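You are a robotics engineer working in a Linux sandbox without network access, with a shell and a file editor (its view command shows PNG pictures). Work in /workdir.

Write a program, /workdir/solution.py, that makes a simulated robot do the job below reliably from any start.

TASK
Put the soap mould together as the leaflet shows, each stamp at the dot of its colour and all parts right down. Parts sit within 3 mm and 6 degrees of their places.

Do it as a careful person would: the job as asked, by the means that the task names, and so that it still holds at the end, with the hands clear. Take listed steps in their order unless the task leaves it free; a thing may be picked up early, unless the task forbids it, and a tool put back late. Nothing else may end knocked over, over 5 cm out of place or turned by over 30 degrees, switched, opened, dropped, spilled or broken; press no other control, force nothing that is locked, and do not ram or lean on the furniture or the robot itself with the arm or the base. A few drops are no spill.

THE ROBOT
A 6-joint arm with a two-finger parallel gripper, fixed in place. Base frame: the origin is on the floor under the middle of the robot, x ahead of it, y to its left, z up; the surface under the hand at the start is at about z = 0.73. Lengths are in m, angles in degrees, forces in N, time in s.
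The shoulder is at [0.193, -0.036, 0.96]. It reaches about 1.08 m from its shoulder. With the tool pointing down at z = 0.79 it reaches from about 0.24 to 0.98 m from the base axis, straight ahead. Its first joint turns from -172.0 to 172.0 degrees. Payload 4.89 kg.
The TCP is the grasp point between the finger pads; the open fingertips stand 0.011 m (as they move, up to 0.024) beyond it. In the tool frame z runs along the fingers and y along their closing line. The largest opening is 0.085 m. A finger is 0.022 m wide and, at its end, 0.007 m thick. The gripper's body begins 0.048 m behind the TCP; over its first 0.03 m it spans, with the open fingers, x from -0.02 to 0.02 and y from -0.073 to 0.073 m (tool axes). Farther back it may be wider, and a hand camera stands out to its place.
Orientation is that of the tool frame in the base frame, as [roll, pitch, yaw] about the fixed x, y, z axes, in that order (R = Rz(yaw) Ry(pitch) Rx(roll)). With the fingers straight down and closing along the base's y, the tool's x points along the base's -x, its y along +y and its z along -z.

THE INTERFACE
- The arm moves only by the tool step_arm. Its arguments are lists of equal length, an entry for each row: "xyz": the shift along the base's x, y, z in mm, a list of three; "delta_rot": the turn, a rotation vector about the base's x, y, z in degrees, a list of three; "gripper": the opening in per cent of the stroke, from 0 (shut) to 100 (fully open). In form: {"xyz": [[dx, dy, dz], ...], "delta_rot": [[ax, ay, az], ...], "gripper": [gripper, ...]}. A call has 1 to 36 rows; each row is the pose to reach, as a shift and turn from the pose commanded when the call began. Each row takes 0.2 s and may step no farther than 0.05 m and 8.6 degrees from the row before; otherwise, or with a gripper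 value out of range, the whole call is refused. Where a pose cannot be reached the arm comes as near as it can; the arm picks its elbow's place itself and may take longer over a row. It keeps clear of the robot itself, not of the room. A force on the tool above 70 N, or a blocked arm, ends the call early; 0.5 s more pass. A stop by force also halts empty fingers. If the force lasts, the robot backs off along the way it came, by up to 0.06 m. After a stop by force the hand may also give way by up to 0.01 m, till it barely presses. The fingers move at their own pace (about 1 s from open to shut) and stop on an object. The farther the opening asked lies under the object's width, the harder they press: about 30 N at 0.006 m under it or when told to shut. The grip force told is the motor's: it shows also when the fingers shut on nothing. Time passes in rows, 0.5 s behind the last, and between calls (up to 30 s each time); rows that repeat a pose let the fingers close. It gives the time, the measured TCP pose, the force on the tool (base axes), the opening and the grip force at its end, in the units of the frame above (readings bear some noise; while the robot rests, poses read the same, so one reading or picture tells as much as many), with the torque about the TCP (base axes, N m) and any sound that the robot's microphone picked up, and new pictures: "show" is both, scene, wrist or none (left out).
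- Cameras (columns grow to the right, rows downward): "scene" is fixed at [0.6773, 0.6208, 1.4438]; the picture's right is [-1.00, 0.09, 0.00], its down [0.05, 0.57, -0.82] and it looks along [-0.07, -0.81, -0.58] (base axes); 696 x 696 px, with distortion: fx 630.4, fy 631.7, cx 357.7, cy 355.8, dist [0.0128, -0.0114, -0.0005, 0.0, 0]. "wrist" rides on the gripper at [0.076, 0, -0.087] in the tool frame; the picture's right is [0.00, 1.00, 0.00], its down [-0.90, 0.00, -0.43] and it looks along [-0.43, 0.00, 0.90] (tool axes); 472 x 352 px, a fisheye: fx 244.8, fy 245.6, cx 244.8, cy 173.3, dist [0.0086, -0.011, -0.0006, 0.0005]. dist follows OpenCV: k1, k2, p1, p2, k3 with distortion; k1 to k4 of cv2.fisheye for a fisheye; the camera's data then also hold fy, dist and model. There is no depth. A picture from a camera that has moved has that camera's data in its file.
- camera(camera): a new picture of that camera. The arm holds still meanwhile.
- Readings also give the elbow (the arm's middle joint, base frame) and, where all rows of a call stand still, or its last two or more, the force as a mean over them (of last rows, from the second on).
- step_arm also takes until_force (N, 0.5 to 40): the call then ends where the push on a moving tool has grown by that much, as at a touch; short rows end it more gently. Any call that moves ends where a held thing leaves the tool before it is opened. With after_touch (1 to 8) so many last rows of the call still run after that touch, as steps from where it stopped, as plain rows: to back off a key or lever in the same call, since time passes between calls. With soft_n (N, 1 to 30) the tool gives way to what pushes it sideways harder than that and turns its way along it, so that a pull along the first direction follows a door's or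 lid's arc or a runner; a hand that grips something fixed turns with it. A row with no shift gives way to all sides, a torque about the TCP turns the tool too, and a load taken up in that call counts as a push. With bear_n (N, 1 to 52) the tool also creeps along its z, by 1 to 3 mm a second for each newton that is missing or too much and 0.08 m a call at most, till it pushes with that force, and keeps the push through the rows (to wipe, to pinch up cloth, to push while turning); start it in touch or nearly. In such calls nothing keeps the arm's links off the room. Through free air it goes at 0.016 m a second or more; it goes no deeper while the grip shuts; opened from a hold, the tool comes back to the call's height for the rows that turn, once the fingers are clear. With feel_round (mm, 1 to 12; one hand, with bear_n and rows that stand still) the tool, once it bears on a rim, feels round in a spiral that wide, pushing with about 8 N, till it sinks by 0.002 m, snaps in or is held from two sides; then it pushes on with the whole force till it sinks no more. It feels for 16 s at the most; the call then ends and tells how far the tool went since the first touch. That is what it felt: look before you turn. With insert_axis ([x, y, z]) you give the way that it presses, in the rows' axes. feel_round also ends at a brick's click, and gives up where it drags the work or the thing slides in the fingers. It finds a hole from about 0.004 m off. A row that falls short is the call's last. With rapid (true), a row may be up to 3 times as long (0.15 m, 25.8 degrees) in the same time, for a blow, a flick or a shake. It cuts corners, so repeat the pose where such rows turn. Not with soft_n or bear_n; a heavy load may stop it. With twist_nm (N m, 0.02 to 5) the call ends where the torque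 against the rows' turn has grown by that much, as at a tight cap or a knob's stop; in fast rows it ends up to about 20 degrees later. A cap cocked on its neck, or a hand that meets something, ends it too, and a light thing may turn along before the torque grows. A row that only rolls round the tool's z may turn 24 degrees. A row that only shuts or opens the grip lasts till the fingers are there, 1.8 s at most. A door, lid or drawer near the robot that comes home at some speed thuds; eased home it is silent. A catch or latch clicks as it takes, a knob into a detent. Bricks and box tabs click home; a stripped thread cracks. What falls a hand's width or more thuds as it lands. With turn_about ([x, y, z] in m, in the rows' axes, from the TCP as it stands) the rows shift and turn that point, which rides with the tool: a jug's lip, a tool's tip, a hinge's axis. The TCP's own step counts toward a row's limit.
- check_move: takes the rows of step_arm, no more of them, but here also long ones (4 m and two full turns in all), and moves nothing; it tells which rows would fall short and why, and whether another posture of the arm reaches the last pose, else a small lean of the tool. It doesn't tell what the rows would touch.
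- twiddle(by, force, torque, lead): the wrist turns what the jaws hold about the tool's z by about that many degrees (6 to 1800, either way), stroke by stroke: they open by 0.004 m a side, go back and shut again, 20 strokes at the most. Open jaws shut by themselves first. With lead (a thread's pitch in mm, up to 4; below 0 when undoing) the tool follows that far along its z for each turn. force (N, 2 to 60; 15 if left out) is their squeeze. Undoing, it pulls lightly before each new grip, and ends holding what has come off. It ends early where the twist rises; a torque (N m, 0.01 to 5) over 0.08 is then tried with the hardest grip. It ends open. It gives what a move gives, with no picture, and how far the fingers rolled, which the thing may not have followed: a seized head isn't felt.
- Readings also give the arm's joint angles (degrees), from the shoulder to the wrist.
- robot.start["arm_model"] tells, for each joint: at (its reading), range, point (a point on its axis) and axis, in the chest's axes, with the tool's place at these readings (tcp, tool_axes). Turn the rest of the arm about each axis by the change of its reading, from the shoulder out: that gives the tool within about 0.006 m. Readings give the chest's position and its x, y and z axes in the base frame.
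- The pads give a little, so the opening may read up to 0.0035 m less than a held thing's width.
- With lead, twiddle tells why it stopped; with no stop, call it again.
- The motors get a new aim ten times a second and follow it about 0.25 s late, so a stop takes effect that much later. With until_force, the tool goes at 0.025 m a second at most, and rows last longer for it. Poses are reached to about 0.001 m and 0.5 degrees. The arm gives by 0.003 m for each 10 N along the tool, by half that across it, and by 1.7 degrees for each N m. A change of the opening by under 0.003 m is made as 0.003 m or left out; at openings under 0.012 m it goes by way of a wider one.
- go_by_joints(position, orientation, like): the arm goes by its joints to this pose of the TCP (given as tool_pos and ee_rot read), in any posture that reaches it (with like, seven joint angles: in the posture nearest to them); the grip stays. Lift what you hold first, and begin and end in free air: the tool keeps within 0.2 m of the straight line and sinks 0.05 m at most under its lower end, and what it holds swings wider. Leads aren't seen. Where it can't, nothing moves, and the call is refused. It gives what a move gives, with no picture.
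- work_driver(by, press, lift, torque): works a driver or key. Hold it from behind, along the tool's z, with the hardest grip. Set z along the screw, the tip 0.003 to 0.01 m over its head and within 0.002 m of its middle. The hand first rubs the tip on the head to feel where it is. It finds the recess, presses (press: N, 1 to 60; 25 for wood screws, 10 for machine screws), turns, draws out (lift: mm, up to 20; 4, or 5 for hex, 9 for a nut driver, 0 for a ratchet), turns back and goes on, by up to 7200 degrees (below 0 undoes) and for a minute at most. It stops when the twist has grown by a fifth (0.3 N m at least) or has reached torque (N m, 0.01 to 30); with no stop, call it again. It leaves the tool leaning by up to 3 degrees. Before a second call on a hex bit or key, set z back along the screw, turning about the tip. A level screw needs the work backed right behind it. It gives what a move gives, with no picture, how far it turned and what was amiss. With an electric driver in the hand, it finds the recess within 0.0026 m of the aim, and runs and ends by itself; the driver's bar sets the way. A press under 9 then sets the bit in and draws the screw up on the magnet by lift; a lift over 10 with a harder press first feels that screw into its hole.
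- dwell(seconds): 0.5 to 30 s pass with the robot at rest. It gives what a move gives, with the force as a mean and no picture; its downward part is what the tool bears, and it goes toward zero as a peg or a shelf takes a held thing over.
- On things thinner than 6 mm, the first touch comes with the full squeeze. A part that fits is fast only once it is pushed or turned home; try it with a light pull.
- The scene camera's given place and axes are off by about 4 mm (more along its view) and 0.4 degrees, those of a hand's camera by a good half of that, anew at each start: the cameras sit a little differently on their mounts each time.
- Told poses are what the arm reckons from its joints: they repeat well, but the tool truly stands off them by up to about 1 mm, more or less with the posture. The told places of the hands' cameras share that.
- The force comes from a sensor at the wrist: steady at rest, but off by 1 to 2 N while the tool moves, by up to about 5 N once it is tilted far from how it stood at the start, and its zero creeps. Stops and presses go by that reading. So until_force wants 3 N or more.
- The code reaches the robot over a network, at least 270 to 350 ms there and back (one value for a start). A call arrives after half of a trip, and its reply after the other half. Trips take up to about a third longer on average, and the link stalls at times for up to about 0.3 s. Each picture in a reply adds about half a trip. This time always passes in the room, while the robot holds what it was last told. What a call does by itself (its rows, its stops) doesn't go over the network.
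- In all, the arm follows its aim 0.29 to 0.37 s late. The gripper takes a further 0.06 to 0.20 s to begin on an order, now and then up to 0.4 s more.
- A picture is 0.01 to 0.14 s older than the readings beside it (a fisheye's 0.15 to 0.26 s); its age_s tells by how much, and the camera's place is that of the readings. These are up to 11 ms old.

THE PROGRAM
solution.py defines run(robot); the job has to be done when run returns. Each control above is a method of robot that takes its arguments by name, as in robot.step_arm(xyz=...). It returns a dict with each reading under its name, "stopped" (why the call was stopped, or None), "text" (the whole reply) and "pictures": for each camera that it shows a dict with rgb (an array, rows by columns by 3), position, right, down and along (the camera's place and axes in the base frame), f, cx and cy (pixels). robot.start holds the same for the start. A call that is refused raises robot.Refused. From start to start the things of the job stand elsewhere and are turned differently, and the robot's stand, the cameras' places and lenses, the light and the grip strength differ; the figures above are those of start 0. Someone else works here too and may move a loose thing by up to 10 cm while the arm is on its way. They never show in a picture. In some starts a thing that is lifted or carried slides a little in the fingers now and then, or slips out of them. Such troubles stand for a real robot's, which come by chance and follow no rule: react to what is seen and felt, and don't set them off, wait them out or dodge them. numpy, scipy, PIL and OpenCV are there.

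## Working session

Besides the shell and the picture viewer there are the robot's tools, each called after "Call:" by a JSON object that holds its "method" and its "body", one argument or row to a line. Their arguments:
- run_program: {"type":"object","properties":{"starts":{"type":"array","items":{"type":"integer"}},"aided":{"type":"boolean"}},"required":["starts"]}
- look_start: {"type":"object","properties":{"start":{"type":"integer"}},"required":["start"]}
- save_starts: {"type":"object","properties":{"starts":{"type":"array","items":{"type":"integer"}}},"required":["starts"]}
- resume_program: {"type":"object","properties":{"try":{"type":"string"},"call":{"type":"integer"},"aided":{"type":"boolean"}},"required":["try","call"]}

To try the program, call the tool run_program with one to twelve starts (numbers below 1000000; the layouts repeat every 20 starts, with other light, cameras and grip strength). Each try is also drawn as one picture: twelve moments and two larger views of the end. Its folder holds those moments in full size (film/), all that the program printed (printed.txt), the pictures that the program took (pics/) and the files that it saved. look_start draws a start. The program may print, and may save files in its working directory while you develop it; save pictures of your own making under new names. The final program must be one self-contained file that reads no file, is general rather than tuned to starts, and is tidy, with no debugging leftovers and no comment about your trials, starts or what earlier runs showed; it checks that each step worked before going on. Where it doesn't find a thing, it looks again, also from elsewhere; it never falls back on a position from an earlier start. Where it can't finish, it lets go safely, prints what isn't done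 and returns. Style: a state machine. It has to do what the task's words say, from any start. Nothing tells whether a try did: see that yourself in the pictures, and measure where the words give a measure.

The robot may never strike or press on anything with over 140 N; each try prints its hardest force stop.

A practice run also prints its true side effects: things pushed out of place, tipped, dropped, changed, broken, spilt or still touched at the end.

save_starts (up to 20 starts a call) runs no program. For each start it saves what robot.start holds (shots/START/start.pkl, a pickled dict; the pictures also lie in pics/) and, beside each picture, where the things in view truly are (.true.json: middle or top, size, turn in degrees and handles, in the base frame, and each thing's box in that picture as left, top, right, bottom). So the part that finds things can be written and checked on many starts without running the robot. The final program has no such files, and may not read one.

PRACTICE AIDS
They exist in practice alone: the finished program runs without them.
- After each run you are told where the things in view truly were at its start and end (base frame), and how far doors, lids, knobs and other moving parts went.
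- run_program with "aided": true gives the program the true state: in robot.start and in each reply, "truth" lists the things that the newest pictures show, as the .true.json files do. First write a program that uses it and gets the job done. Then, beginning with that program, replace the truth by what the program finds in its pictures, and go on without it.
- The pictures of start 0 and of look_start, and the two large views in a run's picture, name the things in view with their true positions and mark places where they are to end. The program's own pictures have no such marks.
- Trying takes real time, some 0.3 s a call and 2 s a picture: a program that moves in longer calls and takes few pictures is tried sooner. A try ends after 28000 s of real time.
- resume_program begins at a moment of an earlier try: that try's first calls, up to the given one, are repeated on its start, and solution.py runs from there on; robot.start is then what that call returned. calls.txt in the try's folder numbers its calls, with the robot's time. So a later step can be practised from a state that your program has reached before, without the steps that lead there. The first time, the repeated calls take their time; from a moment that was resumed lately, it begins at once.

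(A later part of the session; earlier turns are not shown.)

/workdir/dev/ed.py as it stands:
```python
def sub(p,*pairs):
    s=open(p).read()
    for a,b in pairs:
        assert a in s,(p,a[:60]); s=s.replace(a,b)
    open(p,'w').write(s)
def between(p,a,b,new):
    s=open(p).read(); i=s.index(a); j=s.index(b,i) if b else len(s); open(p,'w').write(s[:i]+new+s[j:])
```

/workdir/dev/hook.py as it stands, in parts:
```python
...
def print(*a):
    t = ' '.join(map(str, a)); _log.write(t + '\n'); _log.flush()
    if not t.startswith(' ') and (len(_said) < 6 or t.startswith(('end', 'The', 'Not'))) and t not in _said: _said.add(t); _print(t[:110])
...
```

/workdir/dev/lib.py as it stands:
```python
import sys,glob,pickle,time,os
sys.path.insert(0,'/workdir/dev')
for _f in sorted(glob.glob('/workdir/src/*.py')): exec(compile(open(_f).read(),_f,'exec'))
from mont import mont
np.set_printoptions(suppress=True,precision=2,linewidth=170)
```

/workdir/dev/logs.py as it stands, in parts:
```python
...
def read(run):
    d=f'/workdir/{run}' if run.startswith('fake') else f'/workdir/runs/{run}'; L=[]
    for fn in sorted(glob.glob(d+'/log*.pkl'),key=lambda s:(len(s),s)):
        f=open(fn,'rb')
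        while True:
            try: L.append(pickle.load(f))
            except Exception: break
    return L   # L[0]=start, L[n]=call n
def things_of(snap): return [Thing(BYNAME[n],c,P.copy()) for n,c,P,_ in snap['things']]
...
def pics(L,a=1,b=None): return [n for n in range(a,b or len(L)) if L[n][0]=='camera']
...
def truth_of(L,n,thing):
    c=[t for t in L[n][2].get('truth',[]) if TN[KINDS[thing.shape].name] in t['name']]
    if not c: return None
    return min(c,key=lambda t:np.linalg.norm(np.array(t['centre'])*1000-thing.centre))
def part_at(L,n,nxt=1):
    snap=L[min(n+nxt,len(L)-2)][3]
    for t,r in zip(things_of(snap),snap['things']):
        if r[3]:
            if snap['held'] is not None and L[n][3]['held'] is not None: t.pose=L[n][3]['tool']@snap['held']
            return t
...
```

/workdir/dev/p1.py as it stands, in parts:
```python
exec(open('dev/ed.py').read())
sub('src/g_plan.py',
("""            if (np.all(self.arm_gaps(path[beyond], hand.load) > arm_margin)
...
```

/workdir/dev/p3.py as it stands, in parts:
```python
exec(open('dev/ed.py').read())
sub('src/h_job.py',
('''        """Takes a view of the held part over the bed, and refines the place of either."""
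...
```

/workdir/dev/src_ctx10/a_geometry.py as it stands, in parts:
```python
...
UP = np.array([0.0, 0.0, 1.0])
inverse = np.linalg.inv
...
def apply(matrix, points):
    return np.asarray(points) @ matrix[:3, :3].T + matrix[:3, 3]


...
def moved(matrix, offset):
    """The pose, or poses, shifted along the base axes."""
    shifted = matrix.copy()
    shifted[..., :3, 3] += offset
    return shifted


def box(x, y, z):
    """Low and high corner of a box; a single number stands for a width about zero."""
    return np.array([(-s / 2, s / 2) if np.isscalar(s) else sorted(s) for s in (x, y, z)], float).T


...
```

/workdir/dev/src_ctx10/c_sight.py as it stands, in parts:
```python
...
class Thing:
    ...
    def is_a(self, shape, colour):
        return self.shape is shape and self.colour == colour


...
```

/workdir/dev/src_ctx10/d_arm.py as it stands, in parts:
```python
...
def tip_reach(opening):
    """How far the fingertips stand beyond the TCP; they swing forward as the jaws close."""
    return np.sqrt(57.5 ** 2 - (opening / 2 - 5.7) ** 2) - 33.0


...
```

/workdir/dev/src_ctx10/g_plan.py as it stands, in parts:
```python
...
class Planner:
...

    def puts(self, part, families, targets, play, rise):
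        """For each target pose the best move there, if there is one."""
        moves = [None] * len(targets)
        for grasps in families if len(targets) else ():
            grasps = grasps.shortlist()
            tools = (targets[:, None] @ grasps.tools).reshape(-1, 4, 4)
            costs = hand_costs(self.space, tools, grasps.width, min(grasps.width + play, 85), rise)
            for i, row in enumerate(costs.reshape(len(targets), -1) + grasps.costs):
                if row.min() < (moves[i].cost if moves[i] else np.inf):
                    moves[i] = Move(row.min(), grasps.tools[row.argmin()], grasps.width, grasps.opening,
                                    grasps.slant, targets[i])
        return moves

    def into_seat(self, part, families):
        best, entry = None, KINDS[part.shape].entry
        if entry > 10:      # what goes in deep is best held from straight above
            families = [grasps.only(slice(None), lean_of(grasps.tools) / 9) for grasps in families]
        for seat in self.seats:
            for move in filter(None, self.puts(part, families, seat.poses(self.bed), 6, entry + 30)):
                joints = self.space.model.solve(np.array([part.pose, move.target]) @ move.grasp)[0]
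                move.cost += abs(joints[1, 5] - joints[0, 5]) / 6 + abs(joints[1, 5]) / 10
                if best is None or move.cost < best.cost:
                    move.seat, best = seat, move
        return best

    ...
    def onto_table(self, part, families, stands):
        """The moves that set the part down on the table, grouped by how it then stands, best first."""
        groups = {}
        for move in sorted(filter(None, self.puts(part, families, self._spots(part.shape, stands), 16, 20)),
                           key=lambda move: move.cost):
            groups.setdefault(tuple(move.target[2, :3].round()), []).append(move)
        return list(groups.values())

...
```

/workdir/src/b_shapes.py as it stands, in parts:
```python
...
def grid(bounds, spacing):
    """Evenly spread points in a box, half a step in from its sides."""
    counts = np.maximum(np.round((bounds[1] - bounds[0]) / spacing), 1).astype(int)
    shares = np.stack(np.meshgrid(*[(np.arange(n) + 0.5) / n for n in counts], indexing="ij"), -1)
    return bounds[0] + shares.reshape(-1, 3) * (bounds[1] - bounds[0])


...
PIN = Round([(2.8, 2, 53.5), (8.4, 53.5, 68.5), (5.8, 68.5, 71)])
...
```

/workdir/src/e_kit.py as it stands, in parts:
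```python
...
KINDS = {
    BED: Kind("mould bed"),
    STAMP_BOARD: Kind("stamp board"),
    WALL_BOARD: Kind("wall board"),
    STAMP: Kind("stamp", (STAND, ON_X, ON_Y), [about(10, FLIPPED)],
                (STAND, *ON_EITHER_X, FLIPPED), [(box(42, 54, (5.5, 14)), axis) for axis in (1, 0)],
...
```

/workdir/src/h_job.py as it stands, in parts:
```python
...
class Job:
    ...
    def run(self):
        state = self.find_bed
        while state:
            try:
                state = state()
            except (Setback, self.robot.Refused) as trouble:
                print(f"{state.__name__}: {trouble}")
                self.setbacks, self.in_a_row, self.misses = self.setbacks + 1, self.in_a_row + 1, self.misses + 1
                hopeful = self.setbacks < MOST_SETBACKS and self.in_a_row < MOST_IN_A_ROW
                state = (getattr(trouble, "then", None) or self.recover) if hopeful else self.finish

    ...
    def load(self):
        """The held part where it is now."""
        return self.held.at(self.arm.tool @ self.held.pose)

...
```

```bash
cd /workdir && cat > dev/t_dep.py <<'E'
exec(open('/workdir/dev/logs.py').read())
import sys,os,collections
rows=[]
for run in sorted(r for r in os.listdir('runs') if r[:3] in sys.argv[1].split(',') and os.path.exists(f'runs/{r}/log0.pkl')):
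    L=read(run); rr=[]
    for n in range(2,len(L)-2):
        name,k,o,s=L[n]
        if name=='step_arm' and s['state']=='pick' and k['gripper'][-1]==0 and o['opening']>.002:
            p=[t for t,r in zip(things_of(s),s['things']) if r[3]][0]; w=s['move'][1]
            pad=apply(s['tool'],grid(box(22,0,(tip_reach(w)-37,tip_reach(w))),1))
            def touch(d):
                P=apply(inverse(moved(p.pose,-UP*d)),pad); return np.any(np.all((P[:,None]>p.shape.solids[:,0])&(P[:,None]<p.shape.solids[:,1]),2))
            d=next((d for d in range(60) if not touch(d)),60); lost=None
            for m in range(n,len(L)-1):
                if L[m][0]!='step_arm': continue
                if L[m][1]['gripper'][-1]!=0: break
                if L[m][2]['opening']*1000<w-2.2: lost=round(L[m][2]['clock']-o['clock']); break
            rr.append((KINDS[p.shape].name,d,lost,o['gripper_force']))
    if rr: print(run[-2:],round(rr[0][3]),len(rr),[(i,r[0][:5],r[1],r[2]) for i,r in enumerate(rr) if r[2] is not None])
    if any(r[2] is not None for r in rr): rows+=rr
c=collections.defaultdict(list)
for name,d,lost,F in rows: c[name,min(d//4*4,24)].append(lost is not None)
print({k:f'{sum(v)}/{len(v)}' for k,v in sorted(c.items())})
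E
python3 dev/t_dep.py 020,021,023
```

```text
52 22 22 [(13, 'short', 8, 4)]
64 35 21 [(1, 'stamp', 5, 14), (2, 'stamp', 4, 4), (4, 'stamp', 4, 8)]
67 25 17 []
70 43 19 []
72 24 21 [(2, 'stamp', 4, 33)]
74 28 20 [(3, 'stamp', 6, 2), (5, 'long ', 18, 3)]
76 28 18 [(5, 'long ', 19, 6)]
78 20 19 []
79 42 20 []
80 21 17 []
81 36 17 []
82 41 20 [(0, 'stamp', 6, 7), (18, 'yoke', 7, 7)]
83 20 22 [(1, 'stamp', 6, 7)]
85 41 20 [(0, 'stamp', 6, 7)]
86 23 5 [(0, 'stamp', 7, 9), (3, 'stamp', 3, 3)]
88 22 17 []
89 26 19 []
93 32 25 [(0, 'stamp', 6, 16), (15, 'divid', 35, 7), (17, 'divid', 35, 4), (19, 'divid', 3, 9), (20, 'divid', 2, 4)]
97 31 19 []
84 27 21 [(16, 'yoke', 7, 3)]
87 43 18 [(12, 'divid', 35, 4)]
90 43 30 [(15, 'divid', 34, 7), (18, 'yoke', 8, 3), (21, 'yoke', 7, 4), (23, 'yoke', 60, 7), (26, 'yoke', 7, 4)]
91 31 21 [(3, 'stamp', 5, 4), (5, 'long ', 18, 3), (7, 'long ', 12, 7)]
92 29 22 [(2, 'stamp', 6, 6)]
94 43 17 []
95 29 21 []
96 38 17 []
98 39 20 []
99 26 21 [(2, 'stamp', 5, 8)]
{('divider', 0): '2/4', ('divider', 4): '0/2', ('divider', 24): '4/47', ('long wall', 12): '1/7', ('long wall', 16): '3/27', ('long wall', 24): '0/6', ('pin', 8): '0/12', ('pin', 12): '0/49', ('short wall', 4): '0/5', ('short wall', 8): '1/5', ('short wall', 12): '0/4', ('short wall', 16): '0/28', ('short wall', 20): '0/1', ('stamp', 0): '1/2', ('stamp', 4): '13/73', ('stamp', 8): '0/7', ('yoke', 0): '0/1', ('yoke', 4): '4/30', ('yoke', 8): '1/9', ('yoke', 12): '0/1', ('yoke', 16): '0/2', ('yoke', 24): '1/5'}
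```

```bash
cd /workdir && cat dev/build.py; cat src/a_geometry.py; sed -n 1,95p src/b_shapes.py; sed -n 1,95p src/d_arm.py
```

```text
import glob,sys,re
s=''.join(open(f).read() for f in sorted(glob.glob('/workdir/src/*.py')))
if 'final' in sys.argv:
    s=''.join(l for l in s.splitlines(True) if not re.match(r'\s*if DEBUG\b',l)).replace('\n\nDEBUG = False\n','')
else:
    s+=open('/workdir/dev/hook.py').read()+'STOP = %r\n'%(sys.argv[1] if len(sys.argv)>1 else '')
compile(s,'solution.py','exec'); open('/workdir/solution.py','w').write(s); print(len(s.splitlines()),'lines')
"""Puts the soap mould together as its leaflet shows.

The hand camera is calibrated on the mould bed. Every thing is found by its colour and then
placed exactly by fitting the edges of its shape. A state machine takes the parts in the
leaflet's order, turns over or fetches those that cannot be taken as they lie, lines each one up
with its seat by sight, lowers it under a force guard and checks it before going on.

Lengths are in mm. A pose is a 4 x 4 matrix.
"""
import contextlib
import copy
import functools
import itertools
from dataclasses import dataclass, replace

import cv2
import numpy as np
from scipy import ndimage
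from scipy.spatial import cKDTree
from scipy.spatial.transform import Rotation

UP = np.array([0.0, 0.0, 1.0])
inverse = np.linalg.inv


# ---------------------------------------------------------------- poses

def pose(position=(0, 0, 0), rotation=np.eye(3)):
    matrix = np.eye(4)
    matrix[:3, :3] = rotation
    matrix[:3, 3] = position
    return matrix


def shift(x=0.0, y=0.0, z=0.0):
    return pose((x, y, z))


def turn(axis, degrees):
    """A turn about the x, y or z axis."""
    return pose(rotation=Rotation.from_euler(axis, degrees, degrees=True).as_matrix())


def apply(matrix, points):
    return np.asarray(points) @ matrix[:3, :3].T + matrix[:3, 3]


def from_twist(twist):
    """The pose of a shift and a rotation vector."""
    return pose(twist[:3], cv2.Rodrigues(np.array(twist[3:], float))[0])


def to_twist(matrix):
    return np.r_[matrix[:3, 3], Rotation.from_matrix(matrix[:3, :3]).as_rotvec()]


def gap_between(first, second):
    """The distance and the angle in degrees from one pose to another."""
    cosine = (np.sum(first[:3, :3] * second[:3, :3]) - 1) / 2
    return (np.linalg.norm(first[:3, 3] - second[:3, 3]),
            np.degrees(np.arccos(np.clip(cosine, -1, 1))))


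def heading(matrix):
    return np.degrees(np.arctan2(matrix[1, 0], matrix[0, 0]))


def unit(vectors):
    return vectors / (np.linalg.norm(vectors, axis=-1, keepdims=True) + 1e-12)


def moved(matrix, offset):
    """The pose, or poses, shifted along the base axes."""
    shifted = matrix.copy()
    shifted[..., :3, 3] += offset
    return shifted


def box(x, y, z):
    """Low and high corner of a box; a single number stands for a width about zero."""
    return np.array([(-s / 2, s / 2) if np.isscalar(s) else sorted(s) for s in (x, y, z)], float).T


def corners(bounds):
    """The corners of a box or of several."""
    ends = np.array(list(itertools.product((0, 1), repeat=3)))
    return bounds[..., ends, [0, 1, 2]].reshape(-1, 3)


def transposed(matrices):
    return matrices.swapaxes(-1, -2)


def apply_each(poses, points):
    return points @ transposed(poses[:, :3, :3]) + poses[:, None, :3, 3]




# ---------------------------------------------------------------- shapes

def grid(bounds, spacing):
    """Evenly spread points in a box, half a step in from its sides."""
    counts = np.maximum(np.round((bounds[1] - bounds[0]) / spacing), 1).astype(int)
    shares = np.stack(np.meshgrid(*[(np.arange(n) + 0.5) / n for n in counts], indexing="ij"), -1)
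    return bounds[0] + shares.reshape(-1, 3) * (bounds[1] - bounds[0])


def screened(points, eye, boxes):
    """Which points have one of the boxes between them and the eye."""
    ray = eye - points
    ray[abs(ray) < 1e-9] = 1e-9
    low, high = ((boxes[None, :, end] - points[:, None]) / ray[:, None] for end in (0, 1))
    enter, leave = np.minimum(low, high).max(2), np.maximum(low, high).min(2)
    return ((leave > np.maximum(enter, 0)) & (enter < 1)).any(1)


def circle(x, y, z, radius, spacing):
    """Points on a level circle, and their outward directions."""
    angles = np.linspace(0, 2 * np.pi, max(12, int(2 * np.pi * radius / spacing)), endpoint=False)
    radial = np.c_[np.cos(angles), np.sin(angles), 0 * angles]
    return (x, y, z) + radius * radial, radial


class Shape:
    """A solid of boxes less cuts, with rings drawn on level faces. It stands on its origin."""

    def __init__(self, solids, cuts=(), rings=(), spacing=2.5):
        self.solids, self.spacing = np.array(solids), spacing
        self.bounds = np.array([self.solids[:, 0].min(0), self.solids[:, 1].max(0)])
        self.centre, self.size = self.bounds.mean(0), self.bounds[1] - self.bounds[0]
        every = np.array(list(solids) + list(cuts))
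        ticks = [np.unique(np.clip(every[:, :, a], *self.bounds[:, a])) for a in range(3)]
        middles = np.stack(np.meshgrid(*[(t[1:] + t[:-1]) / 2 for t in ticks], indexing="ij"), -1)
        inside = np.array([np.all((middles > b[0]) & (middles < b[1]), -1) for b in every])
        cells = inside[:len(solids)].any(0) & ~inside[len(solids):].any(0)
        self.boxes = self._merge(cells, ticks)
        lines = list(self._lines(cells, ticks, spacing))
        for x, y, z, radius, side in rings:
            points, radial = circle(x, y, z, radius, spacing)
            lines.append((points, np.cross(UP, radial), side * UP, side * UP))
        self.lines = self._table(lines)
        self.skin, self.normals = self.surface(self.solids, 0.05, 2 * spacing)
        self.halo = self.surface(self.solids, 5, 2 * spacing)[0]

    @staticmethod
    def _merge(cells, ticks):
        left, boxes = cells.copy(), []
        while left.any():
            low = np.argwhere(left)[0]
            high = low + 1
            for axis in range(3):
                while high[axis] < left.shape[axis]:
                    high[axis] += 1
                    if not cells[tuple(map(slice, low, high))].all():
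                        high[axis] -= 1
                        break
            left[tuple(map(slice, low, high))] = False
            boxes.append([[t[i] for t, i in zip(ticks, end)] for end in (low, high)])
        return np.array(boxes)

    @staticmethod
    def _lines(cells, ticks, spacing):
        """The convex edges: their points, direction and the normals of both faces."""
        axes = np.eye(3)
        for axis, a, b in ((0, 1, 2), (1, 2, 0), (2, 0, 1)):
            padded = np.pad(cells, 1).transpose(axis, a, b)
            for i, j in np.ndindex(len(ticks[a]), len(ticks[b])):
                around = padded[:, i:i + 2, j:j + 2]
                convex = around.sum((1, 2)) == 1
                for start, end in np.flatnonzero(np.diff(convex.astype(int))).reshape(-1, 2):
                    ends = np.zeros((2, 3))
                    ends[:, axis] = ticks[axis][[start, end]] + (1, -1)
                    ends[:, a], ends[:, b] = ticks[a][i], ticks[b][j]
                    signs = 1 - 2 * np.argwhere(around[start + 1])[0]
                    if ends[1, axis] > ends[0, axis]:
                        yield grid(ends, spacing), axes[axis], signs[0] * axes[a], signs[1] * axes[b]

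    @staticmethod
    def _table(lines):
        """Point, direction, first normal, second normal and line number of every edge sample."""
        return [np.concatenate(column) for column in zip(*(
            [*np.broadcast_arrays(*line), np.full(len(line[0]), number)]
            for number, line in enumerate(lines)))]

    @staticmethod
    def surface(solids, grow, spacing):
        """Points on the outside of boxes that have grown by so much, and their normals."""
        grown, patches = solids + [[-grow], [grow]], []
        for solid, axis, end in itertools.product(grown, range(3), (0, 1)):
            face = solid.copy()
            face[:, axis] = solid[end, axis]
# ---------------------------------------------------------------- the arm

DOWN = turn("y", 180)


def tip_reach(opening):
    """How far the fingertips stand beyond the TCP; they swing forward as the jaws close."""
    return np.sqrt(57.5 ** 2 - (opening / 2 - 5.7) ** 2) - 33.0


def finger_boxes(opening, closed=None):
    """Boxes in the tool frame round the gripper, or round all that it sweeps while closing so far."""
    closed = opening if closed is None else closed
    inner, outer, tip, drawn_back = closed / 2, opening / 2, tip_reach(closed), tip_reach(opening)
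    fingers = [box(width, (side * inner, side * (outer + thickness)), (drawn_back - back, tip - front))
               for width, thickness, front, back in ((22, 8, 0, 7), (22, 15, 6, 38), (36, 31, 38, 60))
               for side in (1, -1)]
    return np.array(fingers + [box(40, 2 * max(outer + 31, 62), (-95, tip - 62)), box(76, 86, (-160, -68))])


def hand_boxes(opening, closed=None, approach=0.0):
    """The gripper with its camera and its plug, drawn out backward by the length of an approach."""
    boxes = np.vstack([finger_boxes(opening, closed),
                       [box((38, 90), 30, (-135, -79)), box((-70, -38), 38, (-170, -100))]])
    boxes[:, 0, 2] -= approach
    return boxes


def lowest(poses, boxes):
    return apply_each(poses, corners(boxes))[..., 2].min(1)


@dataclass
class Hand:
    """The gripper at an opening, with what it holds, in the tool frame."""
    opening: float
    load: Thing = None

    def least(self, measure, tools):
        """For each tool pose, the lesser of a measure of the gripper's boxes and of its load's."""
        values = measure(tools, hand_boxes(self.opening))
        return np.minimum(values, measure(tools @ self.load.pose, self.load.shape.solids)) if self.load else values


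class Kinematics:
    """Closed-form model of the arm with the elbow up, its lengths taken from the robot's own data."""

    def __init__(self, start):
        model = start["arm_model"]
        points = np.array(model["point"]) * 1000
        side = np.array(model["axis"][1])
        self.base = np.array(start["chest position"]) * 1000 + points[0]
        self.upper, self.fore = (np.linalg.norm(np.cross(points[j] - points[i], side))
                                 for i, j in ((1, 3), (3, 4)))
        self.offset = (points[5] - points[0]) @ side
        self.link = abs((points[6] - points[5]) @ np.array(model["axis"][5]))
        self.hand = (np.array(model["tcp"]) * 1000 - points[5]) @ np.array(model["axis"][6])
        limits = np.delete(np.array(model["range"]), 2, 0) + [4, -4]
        limits[0, 0], limits[2, 0], limits[4] = -106, 14, (25, 155)    # clear of its own body, never stretched out
        self.limits = np.radians(limits)

    def _plane(self, first):
        zero = np.zeros_like(first)
        return (np.stack([np.cos(first), np.sin(first), zero], -1),
                np.stack([-np.sin(first), np.cos(first), zero], -1))

    def solve(self, tools):
        """Joint angles for tool poses, and whether each pose is within reach."""
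        across, axis = tools[..., :3, 0], tools[..., :3, 2]
        wrist = tools[..., :3, 3] - self.hand * axis - self.base
        radius = np.maximum(np.hypot(wrist[..., 0], wrist[..., 1]), self.offset)
        first = np.arctan2(wrist[..., 1], wrist[..., 0]) - np.arcsin(self.offset / radius)
        out, side = self._plane(first)
        link = unit(np.cross(axis, side))
        end = wrist - self.link * link
        far, high = np.sum(end * out, -1), end[..., 2]
        bend = np.arccos(np.clip((far ** 2 + high ** 2 - self.upper ** 2 - self.fore ** 2)
                                 / (2 * self.upper * self.fore), -1, 1))
        second = np.arctan2(far, high) - np.arctan2(self.fore * np.sin(bend),
                                                    self.upper + self.fore * np.cos(bend))
        fourth = second + bend - np.arctan2(-link[..., 2], np.sum(link * out, -1))
        fifth = np.arccos(np.clip(np.sum(axis * side, -1), -1, 1))
        sixth = np.arctan2(np.sum(np.cross(across, link) * axis, -1), -np.sum(link * across, -1))
        joints = np.stack([first, second, bend, fourth, fifth, sixth], -1)
        within = np.all((joints > self.limits[:, 0]) & (joints < self.limits[:, 1]), -1)
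        return joints, within & (far > 200)

    def reaches(self, tools):
        return self.solve(np.asarray(tools))[1]

    def _chain(self, joints):
        out, side = self._plane(joints[:, 0])
        _, second, bend, fourth, fifth, _ = joints.T[..., None]

        def leaning(angle):
```

```bash
cd /workdir && ls runs/002_start2 runs/003_start2 runs/002_start2/pics runs/003_start2/pics pics | head -80
```

```text
pics:

runs/002_start2:
pics

runs/002_start2/pics:
000_scene.png

runs/003_start2:
calls.txt
film.png
log.pkl
printed.txt
solution.pyls: cannot access 'runs/003_start2/pics': No such file or directory
```

```bash
cd /workdir && cat > /tmp/lf.py <<'E'
import pickle,cv2,numpy as np
L=pickle.load(open('runs/003_start2/log.pkl','rb'))
def walk(o,acc):
    if isinstance(o,np.ndarray) and o.ndim==3: acc.append(o)
    elif isinstance(o,dict): [walk(v,acc) for v in o.values()]
    elif isinstance(o,(list,tuple)): [walk(v,acc) for v in o]
    return acc
P=[p for p in walk(L,[]) if p.shape[1]==472]
sc=[((p.min(2)>150)&(np.ptp(p.astype(int),axis=2)<30)).mean() for p in P]
print(len(P),np.round(sc,2))
o=np.argsort(sc)[::-1][:4]
ims=[cv2.resize(P[i][::-1,::-1] if 0 else P[i],None,fx=1.6,fy=1.6,interpolation=cv2.INTER_CUBIC) for i in o]
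cv2.imwrite('dev/a.png',np.vstack([np.hstack(ims[:2]),np.hstack(ims[2:])])[...,::-1])
E
python3 /tmp/lf.py
```

```text
36 [0.05 0.01 0.03 0.15 0.16 0.07 0.05 0.14 0.06 0.04 0.05 0.07 0.1  0.1
 0.29 0.4  0.44 0.31 0.28 0.38 0.38 0.45 0.31 0.13 0.16 0.18 0.08 0.06
 0.12 0.14 0.05 0.08 0.12 0.05 0.12 0.23]
```

View /workdir/dev/a.png

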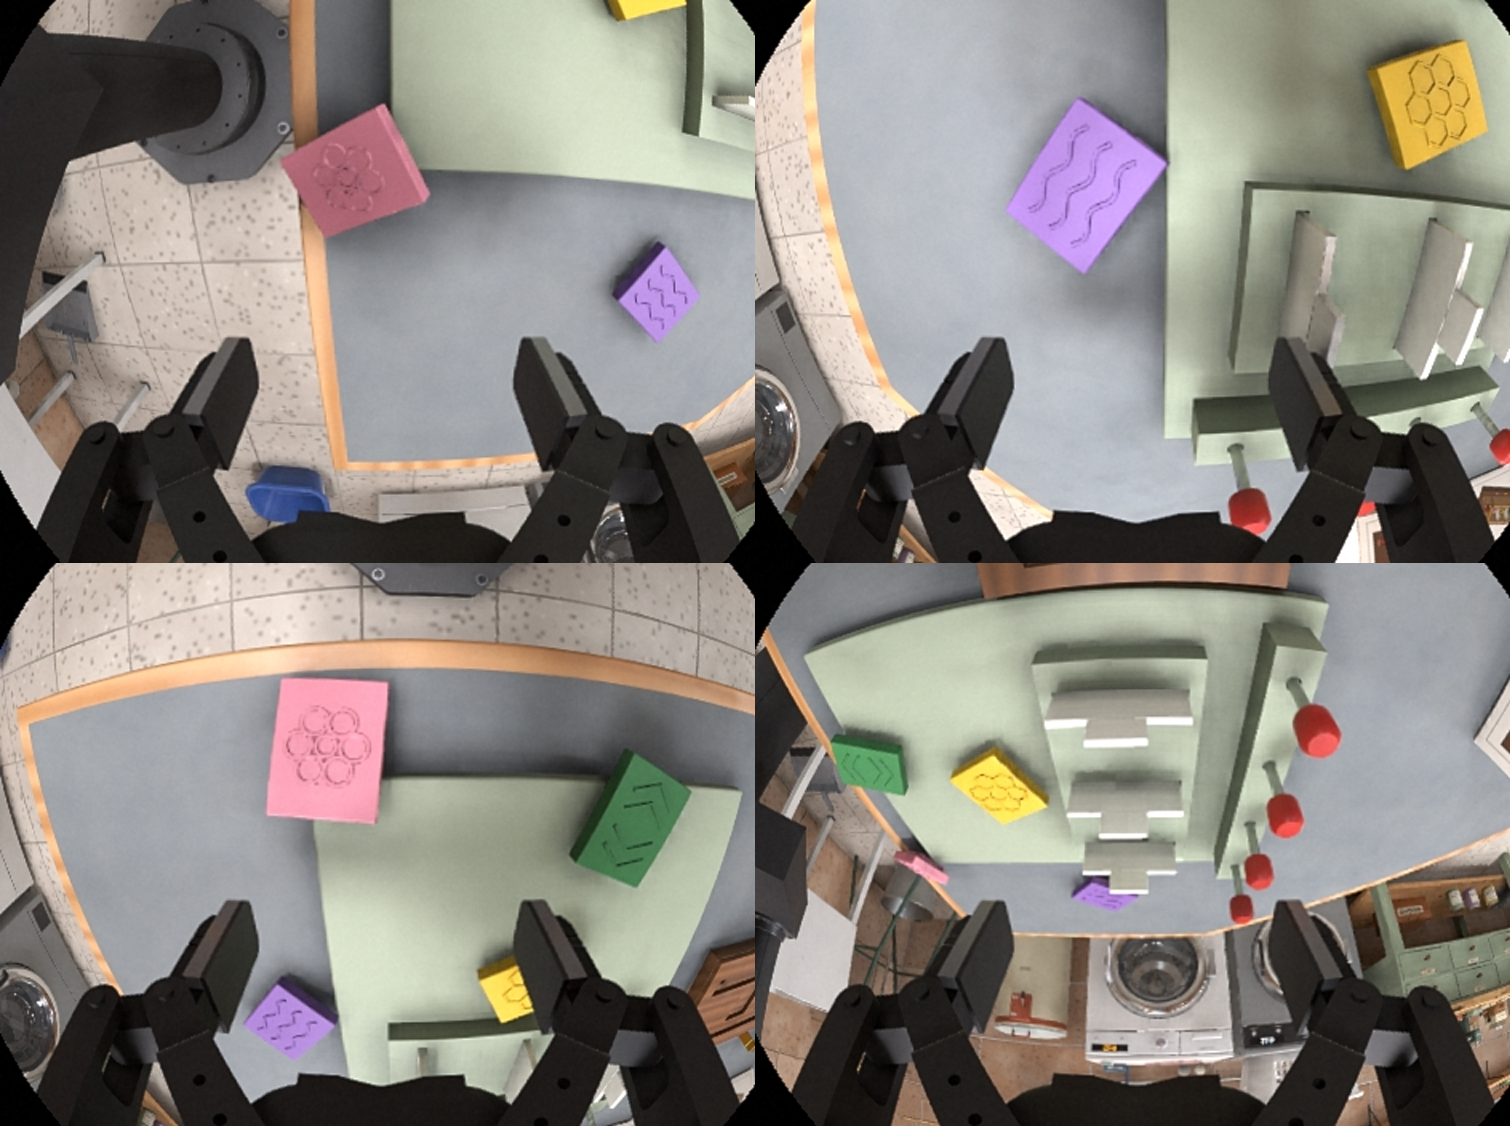

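```bash
cd /workdir && cat > /tmp/e.py <<'E'
exec(open('/workdir/dev/ed.py').read())
sub('dev/build.py',("""replace('\\n\\nDEBUG = False\\n','')
""","""replace('\\n\\nDEBUG = False\\n','')
    s=re.sub(r'\\n{4,}','\\n\\n\\n',re.sub(r'\\n+(# -{60})',r'\\n\\n\\n\\1',s))
"""))
sub('src/h_job.py',("""            except (Setback, self.robot.Refused) as trouble:
""","""            except (Setback, self.robot.Refused, ValueError) as trouble:    # the last: a fit that has no answer
"""))
E
python3 /tmp/e.py && python3 dev/build.py final && awk 'length>120{print FILENAME": "FNR}' solution.py; grep -n "DEBUG\|open(\|pickle\|truth" solution.py; python3 -m pyflakes solution.py 2>&1 | head; python3 -m pycodestyle --max-line-length=120 solution.py 2>&1 | head; cat > /tmp/un.py <<'E'
import ast,re,collections
s=open('/workdir/solution.py').read(); t=ast.parse(s)
words=collections.Counter(re.findall(r'[A-Za-z_]\w*',s))
for n in ast.walk(t):
    if isinstance(n,(ast.FunctionDef,ast.ClassDef)) and words[n.name]<2: print('unused',n.name)
    if isinstance(n,ast.Name) and isinstance(n.ctx,ast.Store) and words[n.id]<2: print('unused',n.id,n.lineno)
    if isinstance(n,ast.Attribute) and isinstance(n.ctx,ast.Store) and words[n.attr]<2: print('unused attr',n.attr)
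    if isinstance(n,ast.FunctionDef):
        st={x.id for x in ast.walk(n) if isinstance(x,ast.Name) and isinstance(x.ctx,ast.Store)}|{a.arg for a in n.args.args}; ld={x.id for x in ast.walk(n) if isinstance(x,ast.Name) and isinstance(x.ctx,ast.Load)}
        if st-ld-{'_','self'}: print(n.name,st-ld-{'_','self'})
E
python3 /tmp/un.py; grep -n "#" solution.py | grep -v "# ---" | cut -c1-150 | sed 's/  */ /g'
```

```text
2253 lines
python3.13: No module named pyflakes
python3.13: No module named pycodestyle
lines_from {'eye'}
puts {'part'}
263:PIN_RESTS = np.array([UP, (0, 0.9945, 0.1045)]) # which way is up when it stands and when it lies
298:# Tints against the grey table top, as log(red / green) and log(green / blue): each colour runs
299:# from its pale look under glare to its deep look in shade, with a spread to either side.
354: rows: np.ndarray # which of the shape's edge samples they are
356: pull: np.ndarray # how their pixels move across the edge with them
357: offsets: np.ndarray # how many pixels off the picture has them
358: weights: np.ndarray # how clearly it shows them
359: lengths: np.ndarray # how much of an edge each one stands for
502:SLIDES, SWINGS = (0, 2, 4, 6, 9, 12), (0, -5, 5, -11, 11) # mm, degrees: how a held part may have moved
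667: limits[0, 0], limits[2, 0], limits[4] = -106, 14, (25, 155) # clear of its own body, never stretched out
816: rests: tuple = (STAND,) # the ways it may be found lying
817: twins: tuple = () # turns that leave it looking nearly the same
818: stands: tuple = () # the ways it may be set down on the table
819: grips: tuple = () # blocks of it that the jaws may take, and across which axis
821: entry: float = 0.0 # how deep it goes into its seat
822: berth: tuple = (0, 0, 0) # how far it keeps aside, off its neighbours, till it is nearly there
1241:AMPLE = 25.0 # gaps are not told apart beyond this
1242:APPROACH = 45.0 # the hand comes in and leaves along its fingers from this far
1243:STAND_RADIUS, STAND_TOP = 240.0, 805.0 # the robot's own pedestal
1245:OVERHEAD = 828.0 # what travels stays above this height, clear of all that stands on the table
1336: leaving = np.arange(len(path)) < np.argmax(gaps > arm_margin) # it may begin where it would not go
1353: slant: float = 0.0 # degrees by which the pads are not parallel to the part's faces
1385: for across in np.flatnonzero(thin): # a finger's corner reaches just short of the far face
1503: if entry > 10: # what goes in deep is best held from straight above
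1666:GUARD = 5.0 # N: a push that ends a careful move
1667:SEATED = (1.8, 1.7, 4.0) # mm aside, mm too high, degrees: what counts as sitting in its seat
1668:UNSEATED = (3.0, 3.0, 6.0) # and what, seen from farther off, calls for a closer look
1669:HOPS = ((0, 0), (2.5, 0), (-2.5, 0), (0, 2.5), (0, -2.5), (5, 0), (-5, 0)) # where a pin's hole is felt for
1697: self.part = self.move = None # the part in work and its planned transfer
1698: self.views = [] # the latest views of it
1699: self.held = self.trace = None # the part in the hand, in the tool frame, and its edges as last seen
1700: self.setbacks = self.in_a_row = 0 # in all, and since a part last went home
1701: self.misses = 0 # setbacks with the present grip
1702: self.stops = 0 # stops on the table since a part last went home
1709: except (Setback, self.robot.Refused, ValueError) as trouble: # the last: a fit that has no answer
1901: if not self.table: # it is not known yet what stands behind the bed
1990: thing = earlier.pop() # not seen from afar: worth a look from near by
2068: if part.colour == "wood" and part.pose[2, 2] < 0.7: # only its chamfer tells which way is up
2131: if self.move.slant: # the jaws may have turned the part square to them
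2198: self.misses += 1 # so that it is put down and gripped anew
```

```bash
cd /workdir && cat > /tmp/e.py <<'E'
exec(open('/workdir/dev/ed.py').read())
sub('src/g_plan.py',("def puts(self, part, families","def puts(self, families"),("self.puts(part, families, seat","self.puts(families, seat"),("self.puts(part, families, self","self.puts(families, self"))
E
python3 /tmp/e.py; python3 dev/build.py; cat > dev/t_acc.py <<'E'
"""t_acc.py NNN: wrong acceptances/doubts at count_in, and poor inspect fits, against truth"""
exec(open('/workdir/dev/logs.py').read())
import sys,os
Z={'stamp':754,'long wall':769.5,'short wall':772,'divider':780,'yoke':786,'pin':773.5}
for run in sorted(r for r in os.listdir('runs') if r[:3] in sys.argv[1].split(',') and os.path.exists(f'runs/{r}/log0.pkl')):
    L=read(run); out=[]
    marks=[(l.split()[1],int(l.split()[3])) for l in open(f'runs/{run}/log.txt') if l.startswith(' >')]
    for (st,a),(nx,b) in zip(marks,marks[1:]):
        ns=pics(L,a+1,b+1)
        if st not in('verify','inspect') or not ns or b+1>=len(L)-1: continue
        p=part_at(L,ns[-1],0); A=things_of(L[b+1][3])
        c=[t for t in A if t.is_a(p.shape,p.colour)]
        if not c: continue
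        p=part_at(L,b,1) if nx=='pick' else min(c,key=lambda t:np.linalg.norm(t.centre-p.centre)); t=truth_of(L,ns[-1],p)
        if not t: continue
        d=np.array(t['centre'])*1000-p.centre
        if p.shape is PIN and np.linalg.norm(d)>30: continue
        bad=np.linalg.norm(d[:2])>2.6 or abs(d[2])>1.6
        if bad or (st=='verify' and nx!='choose'): out.append(f"{st[:3]}>{nx[:4]} {a} {p.name} {d.round(1)} t{t['tilt']}")
    print(run[-3:],*out,sep=' | ')
E
python3 dev/t_acc.py 023; awk '/> inspect.*long wall/{f=1} /> inspect.*pin/{f=0} f' runs/023_start91/log.txt | grep -v "^   bed\|near\|> lift\|> carry\|fresh" | sed 's/ pic [0-9]* t / t/; s/ cpu [0-9]*//' | tr '\n' '|' | sed 's/  */ /g; s/ long wall|/|/g' | cut -c1-3500
```

```text
2322 lines
t84 | ver>choo 261 pin [-0.8 -1.  -2. ] t0
t87 | ver>choo 350 pin [-0.5 -0.7 -2. ] t0
t90 | ver>choo 279 pin [ 0.2  0.5 -2. ] t0 | ver>choo 366 pin [ 0.1 -0.6 -2. ] t0
t91 | ver>insp 301 long wall [ 0.9 -0.7 -0.5] t0
t92 | ver>choo 432 pin [ 0.1 -0.1 -2. ] t0
t94 | ins>pick 234 pin [-1.4 -0.4 -1.6] t0 | ver>choo 292 pin [-0.6 -0.2 -2. ] t0
t95 | ver>choo 321 pin [-0.5 -0.6 -2. ] t0
t96 | ver>choo 304 pin [ 0.2 -1.2 -2. ] t0
t98 | ver>insp 67 pink stamp [-0.4 -0.2 -2. ] t6 | ver>choo 362 pin [ 0.1 -0.2 -2. ] t0 | ver>choo 420 pin [ 0.8 -0.3 -2. ] t0
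t99 | ver>choo 383 pin [ 0.1  0.1 -2. ] t0 | ver>choo 412 pin [-0.3  0.7 -2. ] t0 | ver>insp 534 divider [-0.2 -0.3 -5.2] t0
 > inspect call 236 t506| slots [0.9 0.76] [718. 762.] -0.1| inspect 0.85 [836. 60. 765.] [-0. 0. 1.]| plan 0.5 seat lean [0. 0.] | > pick call 240 t519| grip 16.0 16.1 [-0.7 -0.1 0.2 -0.1 -0.1 -0.1]|lift: the long wall slipped out of the fingers| > recover call 249 t543| > survey call 249 t543| found 2 17| > choose call 274 t591 | costs [ 0.5 13.9]| > inspect call 274 t591| slots [0.91 0.78] [699. 728.] -0.1| inspect 0.83 [835. 59. 765.] [-0. 0. 1.]| plan 0.5 seat lean [0. 0.] | > pick call 278 t605| grip 16.0 16.1 [-0.1 0.1 0.6 0.1 -0.3 0. ]| > line_up call 289 t635| > insert call 293 t640| in 3.7 [-0.4 0.3 0.3]| in 0.6 [ 0.2 0.1 -0.1]| > verify call 301 t659| slots [0.76 0.81] [767. 712.] 0.01|verify: the long wall may not sit right| > inspect call 308 t671| slots [0.82 0.72] [609. 604.] -0.11| sits 0.81 [0.4 0. 0.19] rival 0.82 [0.42 0.4 0.26] col 0.8| > choose call 312 t676 | costs [13.5]| > inspect call 312 t676| slots [0.8 0.79] [1748. 1306.] -0.13| inspect 0.74 [874. 174. 746.] [-0.03 0.99 -0.15]| plan 13.3 TABLE lean [33. 60.] | > pick call 320 t696| grip 45.0 45.1 [ 0.5 0. 0.2 0.1 -0.1 -0.3]|carry: the long wall slipped out of the fingers| > recover call 334 t737| > survey call 334 t737| found 2 17| > choose call 359 t782 | costs [13.4]| > inspect call 359 t782| slots [0.89 0.85] [1851. 1452.] -0.16| inspect 0.8 [868. 79. 750.] [ 0. 1. -0.]| plan 13.6 TABLE lean [30. 60.] | > pick call 367 t805| grip 45.0 45.1 [-0.7 0.3 -0.2 0.3 -0.2 -0.2]| > set_down call 380 t846| down 0.0| > inspect call 385 t854| inspect 0.51 [587. -54. 869.] [-1. 0. -0.]| plan 4.7 seat lean [60. 30.] | > pick call 390 t862| grip 16.0 16.1 [-0.5 -0.1 -0.2 -0.1 0. -0.1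]| > line_up call 401 t895| HELD 36.5 [ 3. -0. 5.1 -0. 0. 0. ]| > insert call 405 t900| in 4.2 [0.6 0.6 0.4]| in 0.7 [-0.6 -0.4 -0. ]| > verify call 413 t919| slots [0.82 0.73] [832. 839.] -0.08| sits 0.78 [0.86 0. 0.17] rival 0.8 [1.2 0.66 0.29] col 0.88| > choose call 420 t932 | costs [2.2 2.2 2.3 2.3]|
```

```bash
cd /workdir; tail -3 solution.py
```

```text
CAP = 2700
STATES = 'find_bed calibrate survey choose inspect shove pick lift carry set_down line_up insert verify final_check refind_bed recover finish'
STOP = ''
```

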